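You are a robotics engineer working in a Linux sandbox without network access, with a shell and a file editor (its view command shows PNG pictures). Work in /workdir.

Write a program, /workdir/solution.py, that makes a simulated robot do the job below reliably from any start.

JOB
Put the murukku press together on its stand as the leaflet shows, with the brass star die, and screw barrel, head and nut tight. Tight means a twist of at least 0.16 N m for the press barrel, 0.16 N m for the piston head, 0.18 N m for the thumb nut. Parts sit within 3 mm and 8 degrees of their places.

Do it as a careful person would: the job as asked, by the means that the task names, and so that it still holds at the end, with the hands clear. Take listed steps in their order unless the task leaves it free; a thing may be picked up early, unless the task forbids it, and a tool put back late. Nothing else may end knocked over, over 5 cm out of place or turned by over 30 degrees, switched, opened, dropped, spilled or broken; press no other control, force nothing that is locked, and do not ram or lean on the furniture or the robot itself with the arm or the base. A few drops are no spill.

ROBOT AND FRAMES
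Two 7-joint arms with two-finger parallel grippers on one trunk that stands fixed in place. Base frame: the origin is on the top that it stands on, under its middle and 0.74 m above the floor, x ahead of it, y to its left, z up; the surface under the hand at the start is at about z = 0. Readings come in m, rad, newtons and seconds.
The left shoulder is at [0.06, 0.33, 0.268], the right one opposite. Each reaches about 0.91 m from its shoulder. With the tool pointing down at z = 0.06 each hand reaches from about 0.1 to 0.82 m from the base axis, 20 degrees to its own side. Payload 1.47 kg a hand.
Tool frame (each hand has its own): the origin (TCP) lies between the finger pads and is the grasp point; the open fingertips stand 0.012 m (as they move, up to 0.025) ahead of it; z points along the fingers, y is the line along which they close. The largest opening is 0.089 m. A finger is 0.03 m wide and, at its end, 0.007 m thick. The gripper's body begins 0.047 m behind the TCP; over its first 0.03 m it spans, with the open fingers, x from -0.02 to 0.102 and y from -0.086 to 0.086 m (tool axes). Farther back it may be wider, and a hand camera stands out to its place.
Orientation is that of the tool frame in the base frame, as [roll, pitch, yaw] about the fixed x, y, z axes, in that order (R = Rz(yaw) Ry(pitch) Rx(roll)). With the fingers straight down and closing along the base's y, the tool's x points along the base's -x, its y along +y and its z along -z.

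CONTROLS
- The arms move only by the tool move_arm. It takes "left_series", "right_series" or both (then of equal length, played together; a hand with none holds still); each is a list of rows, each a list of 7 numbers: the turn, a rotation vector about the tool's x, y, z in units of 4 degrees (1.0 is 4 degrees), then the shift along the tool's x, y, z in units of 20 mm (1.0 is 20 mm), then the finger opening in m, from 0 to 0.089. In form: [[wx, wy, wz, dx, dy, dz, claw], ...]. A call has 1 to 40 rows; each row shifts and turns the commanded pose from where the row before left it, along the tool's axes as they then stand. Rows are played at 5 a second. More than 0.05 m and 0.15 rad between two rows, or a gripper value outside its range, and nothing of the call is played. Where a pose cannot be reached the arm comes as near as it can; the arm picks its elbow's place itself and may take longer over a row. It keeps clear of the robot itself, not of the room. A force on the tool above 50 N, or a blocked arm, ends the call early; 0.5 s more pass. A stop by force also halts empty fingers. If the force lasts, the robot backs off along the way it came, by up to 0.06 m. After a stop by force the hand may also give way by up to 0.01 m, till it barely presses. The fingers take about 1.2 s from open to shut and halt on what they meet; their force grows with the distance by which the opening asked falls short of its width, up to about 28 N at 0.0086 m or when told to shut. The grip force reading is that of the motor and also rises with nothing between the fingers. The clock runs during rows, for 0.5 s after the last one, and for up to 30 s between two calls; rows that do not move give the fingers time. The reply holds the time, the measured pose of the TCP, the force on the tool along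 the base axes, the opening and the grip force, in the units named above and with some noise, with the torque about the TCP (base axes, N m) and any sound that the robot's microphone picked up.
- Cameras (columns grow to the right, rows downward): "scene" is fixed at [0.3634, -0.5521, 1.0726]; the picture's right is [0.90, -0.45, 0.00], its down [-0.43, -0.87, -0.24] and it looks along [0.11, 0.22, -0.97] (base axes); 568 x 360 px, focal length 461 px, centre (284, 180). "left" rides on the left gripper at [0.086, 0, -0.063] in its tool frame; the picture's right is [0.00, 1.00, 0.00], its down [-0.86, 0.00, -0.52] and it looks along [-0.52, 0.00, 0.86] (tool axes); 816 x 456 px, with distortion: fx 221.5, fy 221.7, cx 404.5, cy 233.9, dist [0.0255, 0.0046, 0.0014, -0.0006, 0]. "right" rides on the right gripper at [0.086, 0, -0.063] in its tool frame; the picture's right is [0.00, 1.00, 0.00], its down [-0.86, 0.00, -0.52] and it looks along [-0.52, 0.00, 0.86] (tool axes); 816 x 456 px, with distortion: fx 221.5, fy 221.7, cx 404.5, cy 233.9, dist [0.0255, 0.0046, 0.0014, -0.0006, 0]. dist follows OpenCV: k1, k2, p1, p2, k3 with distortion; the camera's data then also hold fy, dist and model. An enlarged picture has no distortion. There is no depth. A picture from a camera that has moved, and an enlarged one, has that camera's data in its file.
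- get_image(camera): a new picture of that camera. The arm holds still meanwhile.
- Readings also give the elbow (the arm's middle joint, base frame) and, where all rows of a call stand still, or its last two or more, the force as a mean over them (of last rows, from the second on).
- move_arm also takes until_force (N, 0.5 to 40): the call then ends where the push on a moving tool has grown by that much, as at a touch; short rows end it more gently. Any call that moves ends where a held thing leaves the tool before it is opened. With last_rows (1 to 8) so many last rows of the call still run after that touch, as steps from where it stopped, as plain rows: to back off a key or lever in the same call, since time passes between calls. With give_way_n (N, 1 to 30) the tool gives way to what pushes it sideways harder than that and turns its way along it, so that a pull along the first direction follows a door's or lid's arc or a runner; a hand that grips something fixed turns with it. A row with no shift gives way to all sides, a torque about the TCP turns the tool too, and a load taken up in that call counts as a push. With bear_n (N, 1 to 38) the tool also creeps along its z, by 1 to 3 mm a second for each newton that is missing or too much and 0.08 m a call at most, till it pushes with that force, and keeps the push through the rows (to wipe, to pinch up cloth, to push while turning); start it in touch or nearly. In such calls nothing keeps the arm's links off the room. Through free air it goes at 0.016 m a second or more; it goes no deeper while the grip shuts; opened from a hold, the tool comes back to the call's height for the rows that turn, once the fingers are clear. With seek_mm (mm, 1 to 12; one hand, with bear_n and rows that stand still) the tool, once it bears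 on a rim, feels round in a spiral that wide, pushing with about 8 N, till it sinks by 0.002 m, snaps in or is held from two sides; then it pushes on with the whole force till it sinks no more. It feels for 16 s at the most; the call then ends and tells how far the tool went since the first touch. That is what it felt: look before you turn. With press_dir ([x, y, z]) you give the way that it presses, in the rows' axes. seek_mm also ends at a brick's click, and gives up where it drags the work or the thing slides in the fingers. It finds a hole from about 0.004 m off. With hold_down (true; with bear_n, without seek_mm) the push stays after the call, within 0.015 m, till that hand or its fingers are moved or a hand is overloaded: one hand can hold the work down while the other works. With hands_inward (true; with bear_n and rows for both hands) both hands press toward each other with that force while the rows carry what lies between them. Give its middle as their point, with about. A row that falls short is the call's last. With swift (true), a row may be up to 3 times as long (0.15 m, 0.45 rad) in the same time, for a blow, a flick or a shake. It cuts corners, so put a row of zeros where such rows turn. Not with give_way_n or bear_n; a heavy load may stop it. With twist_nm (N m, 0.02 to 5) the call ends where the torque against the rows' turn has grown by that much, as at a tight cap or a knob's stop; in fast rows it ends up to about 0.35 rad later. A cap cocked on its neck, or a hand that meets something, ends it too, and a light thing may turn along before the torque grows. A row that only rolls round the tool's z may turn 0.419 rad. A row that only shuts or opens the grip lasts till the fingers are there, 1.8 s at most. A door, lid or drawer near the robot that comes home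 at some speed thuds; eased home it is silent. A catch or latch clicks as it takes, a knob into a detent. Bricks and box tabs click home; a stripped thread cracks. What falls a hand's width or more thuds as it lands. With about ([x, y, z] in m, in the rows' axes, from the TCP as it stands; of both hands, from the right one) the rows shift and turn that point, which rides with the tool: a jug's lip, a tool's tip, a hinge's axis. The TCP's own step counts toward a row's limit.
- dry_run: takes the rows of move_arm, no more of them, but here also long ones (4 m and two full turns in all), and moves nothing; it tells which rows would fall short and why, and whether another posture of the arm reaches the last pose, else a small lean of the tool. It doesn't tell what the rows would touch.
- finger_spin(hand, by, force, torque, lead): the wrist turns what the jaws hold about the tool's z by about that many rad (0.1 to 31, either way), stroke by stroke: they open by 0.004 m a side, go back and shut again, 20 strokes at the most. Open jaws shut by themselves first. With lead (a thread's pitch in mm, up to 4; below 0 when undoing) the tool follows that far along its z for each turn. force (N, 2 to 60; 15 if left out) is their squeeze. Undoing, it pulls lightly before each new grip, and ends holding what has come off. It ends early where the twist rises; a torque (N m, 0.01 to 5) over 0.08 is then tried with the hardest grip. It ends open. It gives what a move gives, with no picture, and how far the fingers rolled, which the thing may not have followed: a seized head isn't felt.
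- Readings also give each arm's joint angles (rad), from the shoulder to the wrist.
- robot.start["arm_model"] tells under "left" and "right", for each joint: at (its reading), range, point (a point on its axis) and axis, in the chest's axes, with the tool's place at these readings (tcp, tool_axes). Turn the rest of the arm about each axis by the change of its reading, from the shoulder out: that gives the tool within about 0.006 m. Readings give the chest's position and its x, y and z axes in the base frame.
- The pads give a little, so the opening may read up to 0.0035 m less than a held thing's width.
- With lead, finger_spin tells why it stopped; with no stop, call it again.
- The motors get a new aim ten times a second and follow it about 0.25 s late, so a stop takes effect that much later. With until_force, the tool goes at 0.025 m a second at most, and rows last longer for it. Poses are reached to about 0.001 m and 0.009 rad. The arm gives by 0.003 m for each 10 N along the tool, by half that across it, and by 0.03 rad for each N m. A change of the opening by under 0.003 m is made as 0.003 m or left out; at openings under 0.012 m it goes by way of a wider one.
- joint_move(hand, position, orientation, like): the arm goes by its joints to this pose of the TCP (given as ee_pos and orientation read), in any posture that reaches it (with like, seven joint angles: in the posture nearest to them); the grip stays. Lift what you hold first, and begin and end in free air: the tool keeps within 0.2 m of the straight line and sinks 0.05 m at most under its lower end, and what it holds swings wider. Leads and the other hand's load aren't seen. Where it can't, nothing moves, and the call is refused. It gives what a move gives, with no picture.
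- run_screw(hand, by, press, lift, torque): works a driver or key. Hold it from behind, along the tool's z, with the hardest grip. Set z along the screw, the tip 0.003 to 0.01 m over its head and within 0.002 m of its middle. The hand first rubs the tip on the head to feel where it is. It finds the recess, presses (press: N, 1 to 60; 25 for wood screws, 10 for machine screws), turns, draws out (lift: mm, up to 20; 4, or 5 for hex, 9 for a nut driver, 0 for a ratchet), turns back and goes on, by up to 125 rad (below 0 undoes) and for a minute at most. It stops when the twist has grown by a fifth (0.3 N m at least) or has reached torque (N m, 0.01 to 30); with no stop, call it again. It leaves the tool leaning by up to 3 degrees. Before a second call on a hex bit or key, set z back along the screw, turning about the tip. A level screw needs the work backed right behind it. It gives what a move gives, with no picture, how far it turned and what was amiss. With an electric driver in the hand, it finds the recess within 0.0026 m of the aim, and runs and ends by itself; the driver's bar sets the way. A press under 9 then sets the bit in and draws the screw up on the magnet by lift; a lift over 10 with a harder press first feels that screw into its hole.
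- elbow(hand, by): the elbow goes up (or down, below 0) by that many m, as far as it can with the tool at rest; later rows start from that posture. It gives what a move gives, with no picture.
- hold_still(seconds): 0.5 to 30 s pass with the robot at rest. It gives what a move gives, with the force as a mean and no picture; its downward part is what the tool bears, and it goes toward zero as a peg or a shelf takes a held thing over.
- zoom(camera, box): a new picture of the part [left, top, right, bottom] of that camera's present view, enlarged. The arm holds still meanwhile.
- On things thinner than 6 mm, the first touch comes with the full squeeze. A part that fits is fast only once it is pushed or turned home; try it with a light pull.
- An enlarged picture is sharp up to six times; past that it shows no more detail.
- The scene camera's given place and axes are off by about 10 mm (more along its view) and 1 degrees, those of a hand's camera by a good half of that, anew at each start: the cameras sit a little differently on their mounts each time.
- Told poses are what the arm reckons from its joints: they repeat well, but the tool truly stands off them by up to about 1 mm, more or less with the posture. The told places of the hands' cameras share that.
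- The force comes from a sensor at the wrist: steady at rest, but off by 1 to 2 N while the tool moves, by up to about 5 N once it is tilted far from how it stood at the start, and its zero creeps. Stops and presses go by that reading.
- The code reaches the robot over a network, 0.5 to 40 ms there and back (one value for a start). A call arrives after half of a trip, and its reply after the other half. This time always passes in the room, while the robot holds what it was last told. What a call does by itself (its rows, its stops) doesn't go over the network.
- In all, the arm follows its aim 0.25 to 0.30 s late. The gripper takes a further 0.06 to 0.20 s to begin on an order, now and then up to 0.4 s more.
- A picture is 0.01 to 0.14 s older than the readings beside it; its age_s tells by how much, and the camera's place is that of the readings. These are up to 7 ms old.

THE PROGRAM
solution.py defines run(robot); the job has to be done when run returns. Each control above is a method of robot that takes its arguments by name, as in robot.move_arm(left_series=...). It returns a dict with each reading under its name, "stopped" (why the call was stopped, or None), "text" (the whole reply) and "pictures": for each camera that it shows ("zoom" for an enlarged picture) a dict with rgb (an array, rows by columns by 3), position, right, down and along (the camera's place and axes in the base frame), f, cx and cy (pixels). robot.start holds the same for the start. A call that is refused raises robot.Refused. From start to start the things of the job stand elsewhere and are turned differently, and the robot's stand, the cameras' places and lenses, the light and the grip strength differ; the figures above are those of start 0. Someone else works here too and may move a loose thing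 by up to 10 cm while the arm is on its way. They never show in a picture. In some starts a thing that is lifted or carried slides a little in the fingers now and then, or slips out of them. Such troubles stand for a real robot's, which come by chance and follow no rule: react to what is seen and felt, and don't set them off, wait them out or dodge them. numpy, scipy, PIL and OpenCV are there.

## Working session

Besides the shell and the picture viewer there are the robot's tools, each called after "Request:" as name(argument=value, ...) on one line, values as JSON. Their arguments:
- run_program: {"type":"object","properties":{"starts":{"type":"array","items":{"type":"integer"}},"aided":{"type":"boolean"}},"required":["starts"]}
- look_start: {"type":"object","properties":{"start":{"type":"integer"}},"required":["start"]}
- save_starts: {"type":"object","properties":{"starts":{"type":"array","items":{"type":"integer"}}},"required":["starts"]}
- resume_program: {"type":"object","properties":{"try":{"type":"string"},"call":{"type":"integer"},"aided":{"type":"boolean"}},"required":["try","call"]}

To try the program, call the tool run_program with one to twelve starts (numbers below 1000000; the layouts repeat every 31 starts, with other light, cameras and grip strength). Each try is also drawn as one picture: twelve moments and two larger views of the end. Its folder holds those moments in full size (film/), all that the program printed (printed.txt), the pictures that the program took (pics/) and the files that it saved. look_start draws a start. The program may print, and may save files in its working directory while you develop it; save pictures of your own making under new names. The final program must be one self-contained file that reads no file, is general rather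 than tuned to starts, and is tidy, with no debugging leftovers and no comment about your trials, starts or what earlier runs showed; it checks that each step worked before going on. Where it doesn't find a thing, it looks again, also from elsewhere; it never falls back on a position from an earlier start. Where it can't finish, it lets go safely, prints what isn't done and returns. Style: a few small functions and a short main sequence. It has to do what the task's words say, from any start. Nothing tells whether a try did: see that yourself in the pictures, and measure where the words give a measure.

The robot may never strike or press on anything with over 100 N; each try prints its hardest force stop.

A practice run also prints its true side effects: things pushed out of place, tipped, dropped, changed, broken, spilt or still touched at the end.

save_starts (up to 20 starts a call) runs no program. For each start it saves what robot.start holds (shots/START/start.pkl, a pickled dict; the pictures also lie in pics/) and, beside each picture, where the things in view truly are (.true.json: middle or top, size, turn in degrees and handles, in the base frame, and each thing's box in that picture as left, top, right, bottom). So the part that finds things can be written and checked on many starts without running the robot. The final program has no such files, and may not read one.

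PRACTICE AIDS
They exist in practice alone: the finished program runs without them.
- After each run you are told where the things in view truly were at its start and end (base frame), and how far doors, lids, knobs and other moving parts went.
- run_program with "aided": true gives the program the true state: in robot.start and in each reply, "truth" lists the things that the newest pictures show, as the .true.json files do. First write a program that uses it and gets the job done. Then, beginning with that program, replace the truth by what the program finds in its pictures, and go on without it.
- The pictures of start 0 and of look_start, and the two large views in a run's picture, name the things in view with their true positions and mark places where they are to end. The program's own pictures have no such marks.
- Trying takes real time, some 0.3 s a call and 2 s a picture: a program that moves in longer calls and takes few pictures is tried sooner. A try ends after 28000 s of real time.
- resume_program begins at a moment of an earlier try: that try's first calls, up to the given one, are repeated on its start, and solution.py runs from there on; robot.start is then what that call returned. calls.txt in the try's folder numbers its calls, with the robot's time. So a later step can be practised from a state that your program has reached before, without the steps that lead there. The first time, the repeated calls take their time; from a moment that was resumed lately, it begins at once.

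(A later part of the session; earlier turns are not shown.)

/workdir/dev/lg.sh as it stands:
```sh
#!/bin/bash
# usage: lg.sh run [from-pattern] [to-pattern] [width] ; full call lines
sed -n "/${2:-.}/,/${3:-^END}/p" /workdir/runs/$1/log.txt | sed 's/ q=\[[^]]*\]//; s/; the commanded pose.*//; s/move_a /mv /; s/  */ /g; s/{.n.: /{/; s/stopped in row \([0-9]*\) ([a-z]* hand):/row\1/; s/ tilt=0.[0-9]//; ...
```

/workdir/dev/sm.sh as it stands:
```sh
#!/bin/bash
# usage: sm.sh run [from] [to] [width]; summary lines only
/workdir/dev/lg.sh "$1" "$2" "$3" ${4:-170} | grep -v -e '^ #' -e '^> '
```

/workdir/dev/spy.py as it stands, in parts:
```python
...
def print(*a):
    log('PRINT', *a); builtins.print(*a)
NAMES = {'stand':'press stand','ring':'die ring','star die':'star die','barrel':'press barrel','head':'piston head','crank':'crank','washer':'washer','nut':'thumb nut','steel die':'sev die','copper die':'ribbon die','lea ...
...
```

```bash
cd /workdir; sed -i "s/    log('PRINT', \*a); builtins.print(\*a)/    log('PRINT', *a)\n    if not str(a[0]).startswith('Setback'): builtins.print(*a)/" dev/spy.py; dev/sm.sh 032_start0 'STEP 2' 'STEP 4' 170 | grep -v -e choose_plan -e 'fit last' -e 'TROUBLE' | awk '/foot_height/{printf "%s ", $3; next} {print}' | cut -c1-300 | head -70
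```

```text
==== STEP 2 barrel screwed in call 142 real 490 cpu 86
 = inspect barrel True [0.3539 0.1632 0.0475] tilt 0.0 true [0.354, 0.164, 0.048] tilt 0 yaw -118.0
 fit check_press stand 0.98 [-0.0002 0.0002 -0. 0. -0. 0.01 ]
 fit look_in_hand barrel 0.60 [-0.0003 0.001 0.0021 0.0005 -0.0041 0.0001]
 = look_in_hand barrel None slid [0. 0. 0. 0. 0. 0.] [0.4702 -0.208 0.1003] true [0.472, -0.208, 0.101] tilt 0 yaw 176.0
0.0325 0.0293 ==== STEP 3 head screwed on call 225 real 743 cpu 103
 = inspect head True [0.6173 -0.2784 0.0304] tilt 93.2 true [0.618, -0.278, 0.03] tilt 93 yaw 85.0
 fit look_in_hand head 0.69 [-0.0055 0.0017 0.0016 0.025 0.1001 0.0001]
 = look_in_hand head None slid [0. 0. 0. 0. 0. 0.] [0.4242 -0.3696 0.1054] true [0.423, -0.369, 0.106] tilt 2 yaw 68.0
 = inspect head True [0.4213 -0.3703 0.0655] tilt 0.0 true [0.422, -0.37, 0.065] tilt 0 yaw 68.0
 fit check_press stand 1.00 [0.0021 0.0006 -0. -0. 0. -0.0133]
 fit look_in_hand head 0.80 [-0.0017 0.0005 0.0005 0.0044 -0.0247 0.0001]
 = look_in_hand head None slid [0. 0. 0. 0. 0. 0.] [0.47 -0.208 0.2034] true [0.47, -0.208, 0.205] tilt 0 yaw 88.0
0.1167 0.1174 0.1175 0.1173 0.1177 0.1175 0.1177 0.1173 0.1172 0.1172 0.1177 0.1178 0.1175 0.1178 0.1178 0.1176 0.1173 0.1174 0.1172 0.1171 0.1165 0.1172 0.1173 0.1177 0.1179 0.1180 0.1177 0.1179 0.1176 0.1179 0.1175 0.1175 0.1172 0.1172 0.1172 0.1172 0.1170 0.1169 PRINT Setback: the head does not g
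0.1169  fit look_in_hand head 0.93 [-0.0079 -0.0038 -0.0005 -0.0367 0.0591 0.0005]
 = look_in_hand head None slid [0. 0. 0. 0. 0. 0.] [0.4243 -0.3686 0.1058] true [0.424, -0.369, 0.106] tilt 5 yaw 104.0
 = inspect head True [0.4184 -0.3723 0.0655] tilt 0.0 true [0.419, -0.373, 0.065] tilt 0 yaw 104.0
 fit check_press stand 0.96 [0.0021 0.0003 -0. 0. 0. 0.0083]
 fit look_in_hand head 0.79 [-0.0015 0.0006 -0.0015 0.0045 -0.0205 0.0001]
 = look_in_hand head None slid [0. 0. 0. 0. 0. 0.] [0.4697 -0.2077 0.2032] true [0.47, -0.207, 0.203] tilt 0 yaw 119.0
0.1180 0.1175 0.1171 0.1177 0.1175 0.1176 0.1172 0.1172 0.1169 0.1175 0.1174 0.1178 0.1178 0.1177 0.1176 0.1175 0.1174 0.1175 0.1171 0.1170 0.1168 0.1171 0.1176 0.1176 0.1181 0.1179 0.1178 0.1181 0.1180 0.1176 0.1175 0.1174 0.1178 0.1178 0.1174 0.1174 0.1171 0.1171 PRINT Setback: the head does not g
0.1171  fit look_in_hand head 0.94 [-0.0131 -0.0061 0.0002 -0.0687 0.1282 -0.0012]
 = look_in_hand head None slid [-0.0126 -0.0069 0.0002 -0.0687 0.1282 -0.0012] [0.4185 -0.3719 0.1055] true [0.421, -0.37, 0.106] tilt 9 yaw 131.0
 = inspect head True [0.4255 -0.3663 0.0655] tilt 0.0 true [0.426, -0.367, 0.065] tilt 0 yaw 132.0
 fit check_press stand 1.00 [0.0021 0.0006 -0. -0. 0. -0.0281]
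 fit look_in_hand head 0.82 [-0.0015 0.0007 -0.0015 0.0055 -0.0187 -0. ]
 = look_in_hand head None slid [0. 0. 0. 0. 0. 0.] [0.4708 -0.2082 0.2035] true [0.471, -0.208, 0.203] tilt 1 yaw 147.0
0.1185 0.1174 0.1174 0.1175 0.1174 0.1177 0.1173 0.1171 0.1170 0.1175 0.1176 0.1176 0.1175 0.1177 0.1175 0.1174 0.1172 0.1171 0.1173 0.1170 0.1168 0.1169 0.1176 0.1177 0.1179 0.1180 0.1181 0.1182 0.1181 0.1178 0.1175 0.1175 0.1177 0.1177 0.1175 0.1175 0.1172 0.1169 PRINT Setback: the head does not g
0.1169  fit look_in_hand head 0.61 [-0.0064 -0.0023 0.0009 -0.0353 0.06 0. ]
 = look_in_hand head None slid [0. 0. 0. 0. 0. 0.] [0.4239 -0.3691 0.1061] true [0.423, -0.37, 0.106] tilt 10 yaw 161.0
 = inspect head True [0.4122 -0.3755 0.0655] tilt 0.0 true [0.412, -0.376, 0.065] tilt 0 yaw 162.0
 fit check_press stand 0.96 [0.002 0.0004 -0. -0. 0. -0.0102]
 fit look_in_hand head 0.82 [-0.0018 0.0007 -0.0001 0.0078 -0.0246 0.0001]
 = look_in_hand head None slid [0. 0. 0. 0. 0. 0.] [0.4709 -0.2082 0.2024] true [0.471, -0.208, 0.203] tilt 0 yaw -172.0
0.1173 0.1177 0.1175 0.1176 0.1178 0.1174 0.1175 0.1172 0.1174 0.1175 0.1176 0.1176 0.1178 0.1176 0.1174 0.1175 0.1175 0.1174 0.1172 0.1175 0.1169 0.1170 0.1177 0.1179 0.1181 0.1178 0.1180 0.1179 0.1179 0.1178 0.1178 0.1176 0.1178 0.1176 0.1176 0.1177 0.1172 0.1171 PRINT Setback: the head does not g
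0.1171  fit look_in_hand head 0.89 [-0.0106 -0.0017 -0.0007 -0.0231 0.0894 -0.0002]
 = look_in_hand head None slid [-0.0104 -0.0027 -0.0007 -0.0231 0.0894 -0.0002] [0.419 -0.3713 0.1043] true [0.422, -0.37, 0.105] tilt 6 yaw -174.0
 = inspect head True [0.4266 -0.3668 0.0655] tilt 0.0 true [0.427, -0.368, 0.065] tilt 0 yaw -174.0
 fit check_press stand 0.96 [0.0022 0.0006 -0. -0. 0. -0.0139]
 fit look_in_hand head 0.81 [-0.0016 0.0004 0. 0.0047 -0.021 0.0001]
 = look_in_hand head None slid [0. 0. 0. 0. 0. 0.] [0.4703 -0.208 0.2037] true [0.471, -0.208, 0.205] tilt 0 yaw -157.0
0.1169 0.1176 0.1157 0.1177 0.1179 0.1177 0.1178 0.1177 0.1152 0.0408 ==== STEP 4 crank on the square call 765 real 1713 cpu 139
```

```bash
cd /workdir; for s in 0 18 6; do dev/lg.sh 032_start$s 'STEP 6' 'run_down' 170 | grep -e '= insp' -e '= ident' -e 'fit last' -e 'fit check' -e PRINT -e 'until_force: 6' -e 'g=2[0-9]' -e '= gauge' -e '= choose' | awk '/ mv /{ if(/until_force: 6/){print; n=1} else if(n){print; n=0}; next} {print}' | sed 's/ f=.*tq=\[[^]]*\]//' | cut -c1-170 | head -32; echo; done
```

```text
 = choose_plan nut right False
 = inspect nut True [0.8437 -0.4621 0.007 ] tilt 0.0 true [0.844, -0.463, 0.007] tilt 0 yaw -20.0
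 = choose_plan nut right False
 fit last_look nut 1.00 [-0.0017 0.0006 -0. -0. 0. -0.0111]
 #859 mv r {14, until_force: 6} t=1551 p=[0.8372 -0.4617 0.0299] tilt=20.0 yaw=169 w=0.0424 g=0 
 #860 mv r {1} t=1552 p=[0.8372 -0.4613 0.0294] tilt=20.0 yaw=169 w=0.0276 g=27 
 = choose_plan nut right True
 = inspect nut True [0.4237 -0.3682 0.007 ] tilt 0.0 true [0.422, -0.368, 0.007] tilt 0 yaw -29.0
 = choose_plan nut right True
 fit last_look nut 0.98 [-0.0036 0.0002 0. 0. 0. 0.0449]
PRINT Setback: the nut has been moved.
 = choose_plan nut right True
 = inspect nut True [0.4217 -0.3688 0.0097] tilt 8.3 true [0.422, -0.368, 0.007] tilt 0 yaw -29.0
 = choose_plan nut right False
 fit last_look nut 0.98 [0.0006 0.0007 0. 0. 0. -0.0004]
 #891 mv r {14, until_force: 6} t=1622 p=[0.4211 -0.3693 0.0315] tilt=1.9 yaw=146 w=0.0424 g=0 
 #892 mv r {1} t=1623 p=[0.4211 -0.3693 0.0314] tilt=1.9 yaw=146 w=0.0000 g=23 
PRINT Setback: the fingers have missed the nut.
 = choose_plan nut right False
 = identify nut True [0.4514 -0.3162 0.0225] tilt 76.8 true [0.452, -0.31, 0.007] tilt 0 yaw -29.0
 = inspect nut True [0.4514 -0.3162 0.0225] tilt 76.8 true [0.452, -0.31, 0.007] tilt 0 yaw -29.0
 = choose_plan nut right False
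 fit last_look nut 0.67 [0.0007 -0.0028 -0. -0. -0. 0.1196]
 #907 mv r {14, until_force: 6} t=1654 p=[0.4516 -0.3363 0.0339] tilt=56.9 yaw=-94 w=0.0421 g=0 
 #908 mv r {1} t=1655 p=[0.4516 -0.3363 0.0339] tilt=56.9 yaw=-94 w=0.0000 g=23 
PRINT Setback: the fingers have missed the nut.
 = choose_plan nut right False
 = inspect nut True [0.448 -0.305 0.0099] tilt 50.3 true [0.449, -0.306, 0.007] tilt 0 yaw -32.0
 = choose_plan nut right False
 fit last_look nut 0.88 [0.0002 -0.002 -0. -0. -0. -0.1245]
 #923 mv r {14, until_force: 6} t=1693 p=[0.4514 -0.313 0.033 ] tilt=40.4 yaw=-73 w=0.0424 g=0 
 #924 mv r {1} t=1694 p=[0.4514 -0.313 0.0331] tilt=40.4 yaw=-73 w=0.0273 g=28 

 = choose_plan nut right False
 = inspect nut True [0.3685 -0.2406 0.019 ] tilt 0.0 true [0.368, -0.242, 0.019] tilt 0 yaw 13.0
 = choose_plan nut right True
 = gauge_stack [0.2958 0.2133 0. ] stand [0.2963 0.214 ] true [0.296, 0.214, 0.011] tilt 0 yaw -163.0 | true [0.296, 0.214, 0.157] tilt 7 yaw -24.0
 fit last_look nut 1.00 [-0.0016 -0.0036 0. -0. 0. -0.0283]
PRINT Setback: the nut has been moved.
 = choose_plan nut right True
 = inspect nut True [0.3661 -0.2413 0.019 ] tilt 0.0 true [0.368, -0.242, 0.019] tilt 0 yaw 13.0
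 = choose_plan nut right True
 fit last_look nut 1.00 [0.0011 -0.0028 0. -0. 0. -0.0099]
 #422 mv r {14, until_force: 6} t=892 p=[0.3661 -0.2421 0.041 ] yaw=-166 w=0.0420 g=0 
PRINT Setback: the fingers have missed the nut.
 = choose_plan nut right True
 = identify nut False [0.3661 -0.2413 0.019 ] tilt 0.0 true [0.411, -0.176, 0.019] tilt 0 yaw 2.0
 = inspect nut False lost true [0.411, -0.176, 0.019] tilt 0 yaw 2.0
 = identify nut True [0.4137 -0.1752 0.0226] tilt 37.3 true [0.411, -0.176, 0.019] tilt 0 yaw 2.0
 = choose_plan nut right False
 = inspect nut True [0.412 -0.1762 0.0223] tilt 28.1 true [0.411, -0.176, 0.019] tilt 0 yaw 2.0
 = choose_plan nut right False
 fit last_look nut 1.00 [0.0016 -0. -0. -0. 0. -0.0792]
 #450 mv r {14, until_force: 6} t=942 p=[0.41 -0.1836 0.0428] tilt=18.0 yaw=-103 w=0.0416 g=0 
 #451 mv r {1} t=943 p=[0.41 -0.1837 0.0428] tilt=18.0 yaw=-103 w=0.0273 g=23 
 = choose_plan nut left True
 = gauge_stack [0.2959 0.2132 0. ] stand [0.296 0.2131] true [0.296, 0.214, 0.011] tilt 0 yaw -163.0 | true [0.296, 0.214, 0.157] tilt 7 yaw -24.0
 = inspect nut True [0.3866 0.0749 0.007 ] tilt 0.0 true [0.387, 0.075, 0.007] tilt 0 yaw 1.0
 = choose_plan nut left True
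 fit last_look nut 1.00 [-0.0005 0.0003 0. 0. 0. 0.0042]
 #480 mv l {14, until_force: 6} t=995 p=[0.3862 0.0752 0.0287] yaw=135 w=0.0416 g=0 
 #481 mv l {1} t=996 p=[0.3862 0.0753 0.0286] yaw=135 w=0.0268 g=23 
 fit check_press stand 0.00 [0. 0. 0. 0. 0. 0.]
PRINT Setback: the stand has been moved.
 = choose_plan nut left True

 = choose_plan nut right False
 = inspect nut True [0.6034 -0.4297 0.0246] tilt 138.5 true [0.602, -0.431, 0.019] tilt 0 yaw 111.0
 = choose_plan nut right False
 fit last_look nut 0.81 [-0.0018 -0.0005 -0. 0. -0. -0.0072]
 #427 mv r {14, until_force: 6} t=908 p=[0.593 -0.4324 0.0408] tilt=48.3 yaw=-167 w=0.0416 g=0 
 #428 mv r {1} t=910 p=[0.5932 -0.4326 0.0414] tilt=48.3 yaw=-167 w=0.0276 g=28 
 = choose_plan nut right False
 = inspect nut True [0.4228 -0.3984 0.0165] tilt 96.4 true [0.419, -0.4, 0.007] tilt 0 yaw 122.0
 = choose_plan nut right False
 fit last_look nut 0.57 [-0.0028 -0.0023 -0. 0. -0. -0.0289]
PRINT Setback: the nut has been moved.
 = choose_plan nut right False
 = inspect nut True [0.4206 -0.3982 0.0128] tilt 138.0 true [0.419, -0.4, 0.007] tilt 0 yaw 122.0
 = choose_plan nut right False
 fit last_look nut 0.86 [-0.0008 -0.0018 -0. 0. -0. -0.1147]
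 #458 mv r {14, until_force: 6} t=986 p=[0.4131 -0.4064 0.03 ] tilt=48.1 yaw=-134 w=0.0416 g=0 
 #459 mv r {1} t=987 p=[0.4133 -0.4065 0.0303] tilt=48.1 yaw=-134 w=0.0272 g=28 
 = choose_plan nut right False
 = inspect nut True [0.4132 -0.402 0.0163] tilt 97.1 true [0.41, -0.404, 0.007] tilt 0 yaw 104.0
 = choose_plan nut right False
 fit last_look nut 0.56 [-0.0015 -0.0012 -0. -0. 0. 0.0066]
 #478 mv r {14, until_force: 6} t=1037 p=[0.4052 -0.4107 0.0355] tilt=47.0 yaw=-139 w=0.0416 g=0 
 #479 mv r {1} t=1039 p=[0.4051 -0.4107 0.0355] tilt=47.0 yaw=-139 w=0.0280 g=27 
 = choose_plan nut right False
 = identify nut True [0.3901 -0.4008 0.0099] tilt 40.2 true [0.39, -0.402, 0.007] tilt 0 yaw 84.0
 = inspect nut True [0.3901 -0.4008 0.0099] tilt 40.2 true [0.39, -0.402, 0.007] tilt 0 yaw 84.0
 = choose_plan nut right False
 fit last_look nut 0.70 [0.0006 -0.0013 -0. 0. 0. -0.0119]
 #499 mv r {14, until_force: 6} t=1080 p=[0.3936 -0.4091 0.0313] tilt=20.4 yaw=109 w=0.0420 g=0 
 #500 mv r {1} t=1082 p=[0.3937 -0.4092 0.0314] tilt=20.4 yaw=109 w=0.0280 g=28 
 = choose_plan nut right True
 = inspect nut True [0.4004 -0.3927 0.007 ] tilt 0.0 true [0.4, -0.393, 0.007] tilt 0 yaw 82.0
```

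```bash
cd /workdir; ls dev dev/src runs | head -120; wc -l dev/src/*.py
```

```text
dev:
a.png
b.png
base0.py
build.py
ed.py
kin0.py
lg.sh
m0.png
m0.txt
m1.png
m1.txt
m2.png
m3.png
mock.py
mont.py
o.png
rw.py
sm.sh
spy.py
src
src_v1
strips.pkl
t1.py
t10.py
t11.py
t12.py
t13.py
t14.py
t15.py
t16.py
t2.py
t20.py
t21.py
t22.py
t23.py
t24.py
t25.py
t26.py
t27.py
t28.py
t3.py
t4.py
t5.py
t6.py
t7.py
t8.py
t9.py
tab.py
tab.txt
tab2.py
util.py
x0.py
x1.py
x2.py
x3.py
x4.py
x5.py

dev/src:
a_geom.py
b_parts.py
c_view.py
d_fit.py
e_arm.py
f_world.py
g_find.py
h_look.py
i_grasp.py
j_build.py
k_main.py

runs:
002_start1
004_start1
005_start18
006_start18
007_start18
008_start18
010_start40
011_start28
012_start28
013_start28
014_start28
015_start28
016_start28
017_start28
018_start28
019_start28
020_start28
021_start28
022_start28
023_start0
023_start1
023_start13
024_start1
025_start11
025_start16
025_start18
025_start20
025_start22
025_start24
025_start25
025_start26
025_start29
025_start3
025_start6
025_start8
026_start1
026_start2
026_start28
026_start3
027_start2
027_start28
027_start3
028_start28
029_start0
029_start1
029_start13
029_start18
  130 dev/src/a_geom.py
   72 dev/src/b_parts.py
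   94 dev/src/c_view.py
  137 dev/src/d_fit.py
  225 dev/src/e_arm.py
  168 dev/src/f_world.py
  167 dev/src/g_find.py
  225 dev/src/h_look.py
  204 dev/src/i_grasp.py
  350 dev/src/j_build.py
   65 dev/src/k_main.py
 1837 total
```

```bash
cd /workdir; cat dev/src/a_geom.py dev/src/b_parts.py dev/src/c_view.py dev/src/d_fit.py
```

```text
"""Puts the murukku press together: ring, star die, barrel, piston head, crank, washer, thumb nut."""
import contextlib
import functools
import heapq
import itertools
import math

import cv2
import numpy as np
from scipy import ndimage
from scipy.spatial import ConvexHull, cKDTree
from scipy.spatial.transform import Rotation

MM = 0.001
X, Y, Z = np.eye(3)
DOWN = np.diag([-1.0, 1.0, -1.0])


class Trouble(Exception):
    """A step did not work out."""


class NoRoom(Trouble):
    """A hand cannot get to where it is needed."""


# ---------------------------------------------------------------- geometry

def unit(v):
    return np.asarray(v, float) / np.linalg.norm(v)


def turn(vector):
    return cv2.Rodrigues(np.asarray(vector, float))[0]


def turn_vector(matrix):
    return Rotation.from_matrix(matrix).as_rotvec()


def swing(a, b):
    """The shortest turn that takes the direction a to b."""
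    axis = np.cross(a, b)
    if np.linalg.norm(axis) < 1e-9:
        return np.eye(3) if np.dot(a, b) > 0 else turn(math.pi * unit(np.cross(a, [0.6, 0.48, 0.64])))
    return turn(unit(axis) * math.atan2(np.linalg.norm(axis), np.dot(a, b)))


def level(angle):
    return np.array([math.cos(angle), math.sin(angle), 0.0])


def bearing(v):
    return math.atan2(v[1], v[0])


def wrap(angle, period=2 * math.pi):
    return (angle + period / 2) % period - period / 2


def pose(place=(0, 0, 0), axes=np.eye(3)):
    result = np.eye(4)
    result[:3, :3], result[:3, 3] = axes, place
    return result


def inverse(frame):
    return pose(-frame[:3, :3].T @ frame[:3, 3], frame[:3, :3].T)


def apply(frame, points):
    return np.asarray(points) @ frame[:3, :3].T + frame[:3, 3]


def shifted(frame, shift):
    return pose(frame[:3, 3] + shift, frame[:3, :3])


def from_above(place, yaw):
    """A tool pose with the fingers straight down; at yaw 0 they close along y."""
    return pose(place, turn(yaw * Z) @ DOWN)


def tilt_of(frame):
    return math.degrees(math.acos(np.clip(frame[2, 2], -1, 1)))


def gap(a, b):
    return float(np.linalg.norm(a[:3, 3] - b[:3, 3]))


def box(x, y, z):
    return np.array(list(itertools.product(x, y, z)), float)


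def lathe(*profile, x=0.0):
    """The corners of a convex body of revolution; the profile is (radius, height) in mm."""
    angles = np.linspace(0, 2 * math.pi, 48, endpoint=False)
    return MM * np.vstack([np.c_[x + r * np.cos(angles), r * np.sin(angles), np.full(48, z)] for r, z in profile])


def in_polygon(points, polygon):
    """How far points lie inside a convex polygon whose corners run counter-clockwise."""
    edges = np.roll(polygon, -1, 0) - polygon
    inward = np.c_[-edges[:, 1], edges[:, 0]] / (np.linalg.norm(edges, axis=1)[:, None] + 1e-12)
    return (points @ inward.T - (polygon * inward).sum(1)).min(1)


def hull_order(points):
    return cv2.convexHull(points.astype(np.float32), returnPoints=False)[:, 0]


def ramp(value, low, high):
    return np.clip((value - low) / (high - low), 0, 1)


def skin(corners, spacing):
    """Points scattered over the surface of a convex body."""
    faces = corners[ConvexHull(corners).simplices]
    areas = np.linalg.norm(np.cross(faces[:, 1] - faces[:, 0], faces[:, 2] - faces[:, 0]), axis=1) / 2
    chance, count = np.random.default_rng(0), int(areas.sum() / spacing ** 2)
    chosen = faces[chance.choice(len(faces), count, p=areas / areas.sum())]
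    return np.vstack([corners, (chance.dirichlet(np.ones(3), count)[..., None] * chosen).sum(1)])


def box_distance(points, boxes):
    """The least distance from any of the points to any of the boxes; below 0 inside."""
    beyond = np.maximum(boxes[:, 0] - points[:, None], points[:, None] - boxes[:, 1])
    distances = np.linalg.norm(np.maximum(beyond, 0), axis=2) + np.minimum(beyond.max(2), 0)
    return distances.min(initial=1.0)


# ---------------------------------------------------------------- the things

class Thing:
    """Convex pieces, each with its colour, round an upright z axis that starts at the foot.

    A waist is a round stretch to take it by: its x, its z, its width, and how far the fingertips go past it, in mm.
    The rests are the angles about x, in degrees, at which it can lie. A two-way thing is the same upside down.
    """

    def __init__(self, name, pieces, waists=(), rests=(0,), hole=(), two_way=False, spacing=3.5 * MM):
        self.name, self.pieces, self.waists, self.rests = name, pieces, MM * np.array(waists), rests
        self.hole, self.two_way = hole, two_way
        self.colours = [colour for colour in ("brass", "wood") if colour in dict(pieces)] or [pieces[0][0]]
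        self.corners = np.vstack([points for _, points in pieces])
        self.skin = np.vstack([skin(points, spacing) for _, points in pieces])
        self.middle = (self.corners.min(0) + self.corners.max(0)) / 2
        self.radius = np.linalg.norm(self.corners - self.middle, axis=1).max()
        self.height = self.corners[:, 2].max()
        self.thin = self.height < 5 * MM
        self.pose, self.missed_at, self.turns = None, [], 0.0

    @property
    def centre(self):
        return apply(self.pose, self.middle)

    @property
    def top(self):
        return apply(self.pose, self.corners)[:, 2].max()

    def flipped(self):
        return self.pose @ pose(self.height * Z, turn(math.pi * X))

    def like_poses(self):
        return [self.pose, self.flipped()] if self.two_way else [self.pose]

    def lose(self):
        self.missed_at.append(self.centre)
        self.pose = None


def make_things():
    disc = lathe((24.5, 0), (24.5, 2.4))
    lever = MM * np.vstack([box([0], (-7, 7), (0.5, 4.2)), box([66], (-8.5, 8.5), (0.5, 4.2))])
    things = [
        Thing("stand", [("wood", lathe((58, 16), (58, 19.6), (57.3, 21.3), (55.6, 22))),
                        ("shade", lathe((58, 0), (58, 16)))]),
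        Thing("barrel", [("brass", lathe((24.5, 0), (24.5, 95)))], [(0, z, 50, 9) for z in (78, 47, 17)], (0, 90)),
        Thing("ring", [("brass", lathe((29, 0), (29, 16)))], [(0, 11, 58, 4)], (0, 90, 180),
              [lathe((18, 0)), lathe((18, 3)), lathe((25.5, 16))]),
        Thing("head", [("brass", lathe((20, 0), (21.8, 2), (21.8, 6))), ("brass", lathe((8, 6), (8, 13))),
                       ("steel", lathe((6, 13), (6, 102))), ("brass", lathe((29, 71.5), (29, 87))),
                       ("brass", lathe((10, 87), (9, 97))), ("steel", lathe((8, 102), (8, 107))),
                       ("steel", MM * box((-4, 4), (-4, 4), (107, 118))), ("steel", lathe((3, 118), (3, 131)))],
              [(0, 79.5, 58, 8)], (0, 84, 120)),
        Thing("star die", [("brass", disc)], [(0, 1.2, 49, 4.7)], two_way=True),
        Thing("crank", [("brass", lathe((10.5, 0), (10.5, 12))), ("brass", lever),
                        ("wood", lathe((8, 4.2), (10, 30), (9.5, 40), (7, 46), x=63))],
              [(0, 7.5, 21, 5), (63, 31, 20, 9)], (0, 35, -35, 90, -90)),
        Thing("nut", [("brass", lathe((8, 0), (8, 4.5))), ("brass", lathe((14, 4.5), (14, 14)))],
              [(0, 9.5, 28, 5)], (0, 50, 90, 180)),
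        Thing("copper die", [("wood", disc)]),
        Thing("steel die", [("steel", disc)]),
        Thing("washer", [("steel", lathe((11, 0), (11, 3)))], [(0, 1.5, 22, 4.5)], two_way=True),
    ]
    return {thing.name: thing for thing in things}


LEVELS = (0.0, 0.012, 0.021)
BOARDS = [MM * box((-half, half), (-100, 100), (0, 12)) for half in (125, 110)]
LEAFLET = MM * np.vstack([box((-210, 210), (-97, 97), [0]), box((-210, 210), (43, 97), [265])])

# ---------------------------------------------------------------- pictures

def logs(rgb):
    return np.log(cv2.GaussianBlur(rgb.astype(np.float32), (0, 0), 0.8) + 6)


class Eye:
    """What is learnt about a camera: its mounting error, and the tint that the bluish table has in it."""

    def __init__(self, picture):
        self.error, self.calibrated = np.eye(4), False
        pixels = logs(picture["rgb"]).reshape(-1, 3)
        lit = pixels[pixels[:, 1] > np.percentile(pixels[:, 1], 70) - 0.5]
        warmth = lit[:, 0] - lit[:, 2]
        self.tint = np.median((lit - lit[:, 1:2])[warmth < np.percentile(warmth, 30)], 0)


class View:
    """An undistorted picture with its camera, sorted by colours."""

    def __init__(self, picture, eye, hiding=()):
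        axes = Rotation.from_matrix(np.c_[picture["right"], picture["down"], picture["along"]]).as_matrix()
        self.told, self.eye = pose(picture["position"], axes), eye
        self.f, self.middle = picture["f"], np.array([picture["cx"], picture["cy"]]) - 0.5
        rgb = np.ascontiguousarray(picture["rgb"])
        self.seen = np.ones(rgb.shape[:2], np.uint8)
        if "dist" in picture:
            lens = np.array([[self.f, 0, self.middle[0]], [0, picture["fy"], self.middle[1]], [0, 0, 1]])
            plain = np.array([[self.f, 0, self.middle[0]], [0, self.f, self.middle[1]], [0, 0, 1]])
            rgb, white = (cv2.undistort(image, lens, np.array(picture["dist"]), None, plain)
                          for image in (rgb, 255 * self.seen))
            self.seen = (white == 255).astype(np.uint8)
        self.rgb, self.maps = rgb, {}
        self.seen[[0, -1]] = self.seen[:, [0, -1]] = 0
        for corners in hiding:
            self.paint(self.seen, corners, 0)

    @property
    def camera(self):
        return self.told @ self.eye.error

    def project(self, points):
        local = apply(inverse(self.camera), points)
        depth = np.maximum(local[..., 2], 0.004)
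        return self.middle + self.f * local[..., :2] / depth[..., None], depth

    def paint(self, image, corners, value):
        pixels = np.clip(self.project(corners)[0], -2e4, 2e4)
        cv2.fillConvexPoly(image, np.int32(np.round(pixels[hull_order(pixels)])), value)

    def likeness(self, name):
        """For each pixel how much it looks like that stuff, from 0 to 1; steel is grey on a plain ground."""
        plain = logs(self.rgb)
        r, g, b = np.moveaxis(plain - self.eye.tint, -1, 0)
        light = g - np.percentile(g, 70)
        if name == "brass":
            glare = ramp(np.exp(plain[..., :2].min(-1)), 238, 254)
            return np.maximum(ramp(g - b, 0.2, 0.5) * ramp(2 * g - r - b, 0.02, 0.22), glare)
        if name == "wood":
            return ramp(r - g, 0.18, 0.43) * ramp(r + b - 2 * g, -0.25, -0.05)
        if name == "table":
            return ramp(b - r, -0.2, -0.08) * ramp(light, -0.9, -0.5)
        if name == "paper":
            return ramp(r - b, 0.08, 0.2) * ramp(b - r, -0.6, -0.45) * ramp(light, -0.7, -0.3)
        if name == "board":
            return ramp(-light, 0.3, 0.7) * ramp(b - r, -0.5, -0.3)
        across = 0.12 * self.f * max(0.3, -self.camera[2, 2]) / self.camera[2, 3]
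        small = cv2.medianBlur(self.rgb[::4, ::4].copy(), int(np.clip(across // 8 * 2 + 1, 5, 199)))
        rise = plain - logs(cv2.resize(small, self.rgb.shape[1::-1]))
        stands_out = np.maximum(rise[..., 1], 0) + 3 * np.maximum(rise[..., 0] - rise[..., 2], 0)
        return ramp(stands_out, 0.15, 0.65) * ramp(b - r, -0.65, -0.45)

    def colour(self, name):
        """The likeness, with NaN where the view is blocked and along the picture's border."""
        if name not in self.maps:
            self.maps[name] = np.where(self.seen, self.likeness(name), np.nan).astype(np.float32)
        return self.maps[name]

    def sample(self, name, pixels):
        return ndimage.map_coordinates(self.colour(name), np.moveaxis(pixels[..., ::-1], -1, 0), order=1, cval=np.nan)

    def covers(self, point):
        pixel, depth = self.project(point)
        return depth > 0.03 and (0 < pixel).all() and (pixel < self.seen.shape[::-1]).all()

    def shows(self, name, points):
        """The likeness at the nearest pixel to each point."""
        local = points.astype(np.float32) @ np.float32(self.camera[:3, :3]) - np.float32(self.camera[:3, 3] @ self.camera[:3, :3])
        scale = self.f / np.maximum(local[..., 2], 1e-4)
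        image = self.colour(name)
        u, v = (np.clip(local[..., axis] * scale + np.float32(self.middle[axis] + 0.5), 0, size - 1).astype(np.intp)
                for axis, size in enumerate(image.shape[::-1]))
        return image[v, u]

# ---------------------------------------------------------------- fitting outlines to pictures

def trace(view, corners, spacing):
    """Points along the outline of a convex piece: in space, in the picture, their outward normals, the polygon."""
    pixels, depth = view.project(corners)
    order = hull_order(pixels)
    polygon, ahead = pixels[order], np.roll(order, -1)
    edges = pixels[ahead] - polygon
    lengths = np.linalg.norm(edges, axis=1) + 1e-9
    ends = np.cumsum(lengths)
    count = int(np.clip(ends[-1] * depth.mean() / view.f / spacing, 12, 150))
    along = (np.arange(count) + 0.5) * ends[-1] / count
    edge = np.searchsorted(ends, along)
    share = (1 - (ends[edge] - along) / lengths[edge])[:, None]
    points = corners[order[edge]] * (1 - share) + corners[ahead[edge]] * share
    normals = np.c_[edges[edge, 1], -edges[edge, 0]] / lengths[edge, None]
    return points, view.project(points)[0], normals, polygon


def outline(view, thing, frame, others=()):
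    """The visible outline of a thing, piece by piece: colour, points, pixels, normals."""
    traced = [(colour, *trace(view, apply(frame, corners), 1.5 * MM)) for colour, corners in thing.pieces]
    margin = 1.0 * MM * view.f / view.project(frame[:3, 3])[1]
    covers = [polygon for *_, polygon in traced] + list(others)
    result = []
    for index, (colour, points, pixels, normals, _) in enumerate(traced):
        if colour in thing.colours:
            free = np.ones(len(points), bool)
            for other, polygon in enumerate(covers):
                if other != index:
                    free &= in_polygon(pixels, polygon) < -margin
            result.append((colour, points[free], pixels[free], normals[free]))
    rims = [trace(view, apply(frame, corners), 1.5 * MM) for corners in thing.hole]
    for points, pixels, normals, own in rims:
        free = np.ones(len(points), bool)
        for *_, polygon in rims:
            free &= (polygon is own) | (in_polygon(pixels, polygon) > 0)
        for polygon in others:
            free &= in_polygon(pixels, polygon) < -margin
        result.append((thing.pieces[0][0], points[free], pixels[free], -normals[free]))
    return [piece for piece in result if len(piece[1])]


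def find_edges(view, colour, pixels, normals, reach):
    """Where along each normal the colour ends, in pixels, and how clearly; NaN where that is hidden."""
    step = max(0.6, reach / 8)
    offsets = step * np.arange(-11, 12)
    profile = view.sample(colour, pixels[:, None] + offsets[:, None] * normals[:, None])
    hidden = np.isnan(profile[:, 8:15]).any(1)
    drop = np.nan_to_num(profile[:, :-1] - profile[:, 1:])
    where = (offsets[1:] + offsets[:-1]) / 2
    window = np.ones(5)
    strength = ndimage.convolve1d(drop, window, mode="constant")
    best = np.argmax(strength * np.exp(-0.5 * (where / (8 * step)) ** 2), 1)
    near = np.maximum(drop, 0) * (np.abs(np.arange(len(where)) - best[:, None]) <= 3)
    found = (near * where).sum(1) / (near.sum(1) + 1e-6)
    return found, np.where(hidden, np.nan, np.clip(strength[np.arange(len(best)), best], 0, 1))


def edge_terms(view, thing, frame, others, reach):
    """Misses of the outline in m, their clearness, and their slopes for the thing's and the camera's motion."""
    camera, terms = view.camera, []
    for colour, points, pixels, normals in outline(view, thing, frame, others):
        local = apply(inverse(camera), points)
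        scale = np.maximum(local[:, 2], 0.004) / view.f
        miss, clear = find_edges(view, colour, pixels, normals, reach / scale.mean())
        slope = np.c_[normals, -(normals * (pixels - view.middle) / view.f).sum(1)]
        world = slope @ camera[:3, :3].T
        terms.append(np.c_[miss * scale, clear, scale, world, np.cross(points - frame[:3, 3], world),
                           -slope, -np.cross(local, slope)])
    terms = np.vstack(terms) if terms else np.zeros((0, 15))
    return terms[~np.isnan(terms[:, 1])]


def silhouettes(view, things):
    polygons = []
    for thing in things:
        for _, corners in thing.pieces:
            pixels = view.project(apply(thing.pose, corners))[0]
            polygons.append(pixels[hull_order(pixels)])
    return polygons


def nudge(frame, step):
    return pose(frame[:3, 3] + step[:3], turn(step[3:]) @ frame[:3, :3])


LOOSE = np.array([0.02, 0.02, 0.02, 0.5, 0.5, 0.5])
RESTING = np.array([0.02, 0.02, 1e-6, 1e-5, 1e-5, 0.5])
GRIPPED = np.array([0.005, 0.002, 0.005, 0.01, 0.15, 0.01])
COARSE_TO_FINE = MM * np.array([10, 8, 5, 3, 2, 1.5, 1.5])


def solve_step(terms, slopes, reach, prior, moved):
    """A robust least-squares step that shrinks the misses, held back by the prior's spreads."""
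    miss, clear, pixel = terms[:, 0], terms[:, 1], terms[:, 2]
    spread, step = np.maximum(reach / 3, pixel), np.zeros(len(prior))
    for _ in range(3):
        weight = clear ** 2 / (spread ** 2 + (miss - slopes @ step) ** 2) / 10
        step = np.linalg.solve(slopes.T * weight @ slopes + np.diag(prior ** -2.0),
                               slopes.T @ (weight * miss) - moved / prior ** 2)
    return step, float(np.mean((clear > 0.35) & (np.abs(miss - slopes @ step) < 1.0 * MM + pixel)))


def change(start, frame):
    return np.r_[frame[:3, 3] - start[:3, 3], turn_vector(frame[:3, :3] @ start[:3, :3].T)]


def fit(thing, start, views, freedom=LOOSE, reaches=COARSE_TO_FINE, others=(), axes=np.eye(3)):
    """The pose near start at which the thing's outline matches the pictures, and the share of it that does.

    The freedom tells how far it may shift along the axes and turn about them.
    """
    frame, match, basis = start, 0.0, np.kron(np.eye(2), axes)
    covers = [silhouettes(view, others) for view in views]
    for reach in reaches:
        terms = np.vstack([edge_terms(view, thing, frame, cover, reach) for view, cover in zip(views, covers)]
                          + [np.zeros((0, 15))])
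        if len(terms) < 12:
            return frame, 0.0
        step, match = solve_step(terms, terms[:, 3:9] @ basis, reach, freedom, change(start, frame) @ basis)
        frame = nudge(frame, basis @ step)
    return frame, match


def fit_mounting(eye, stand, views, others):
    """Learns a camera's mounting error, and the stand's place, from pictures of the stand from many sides."""
    start, match = stand.pose, 0.0
    prior = np.r_[RESTING, [0.008] * 3, [0.015] * 3]
    for reach in np.r_[0.02, 0.02, COARSE_TO_FINE]:
        terms = np.vstack([edge_terms(view, stand, stand.pose, silhouettes(view, others), reach) for view in views])
        moved = np.r_[change(start, stand.pose), change(np.eye(4), eye.error)]
        step, match = solve_step(terms, terms[:, 3:], reach, prior, moved)
        stand.pose = nudge(stand.pose, step[:6])
        eye.error = eye.error @ pose(step[6:9], turn(step[9:]))
    return match
```

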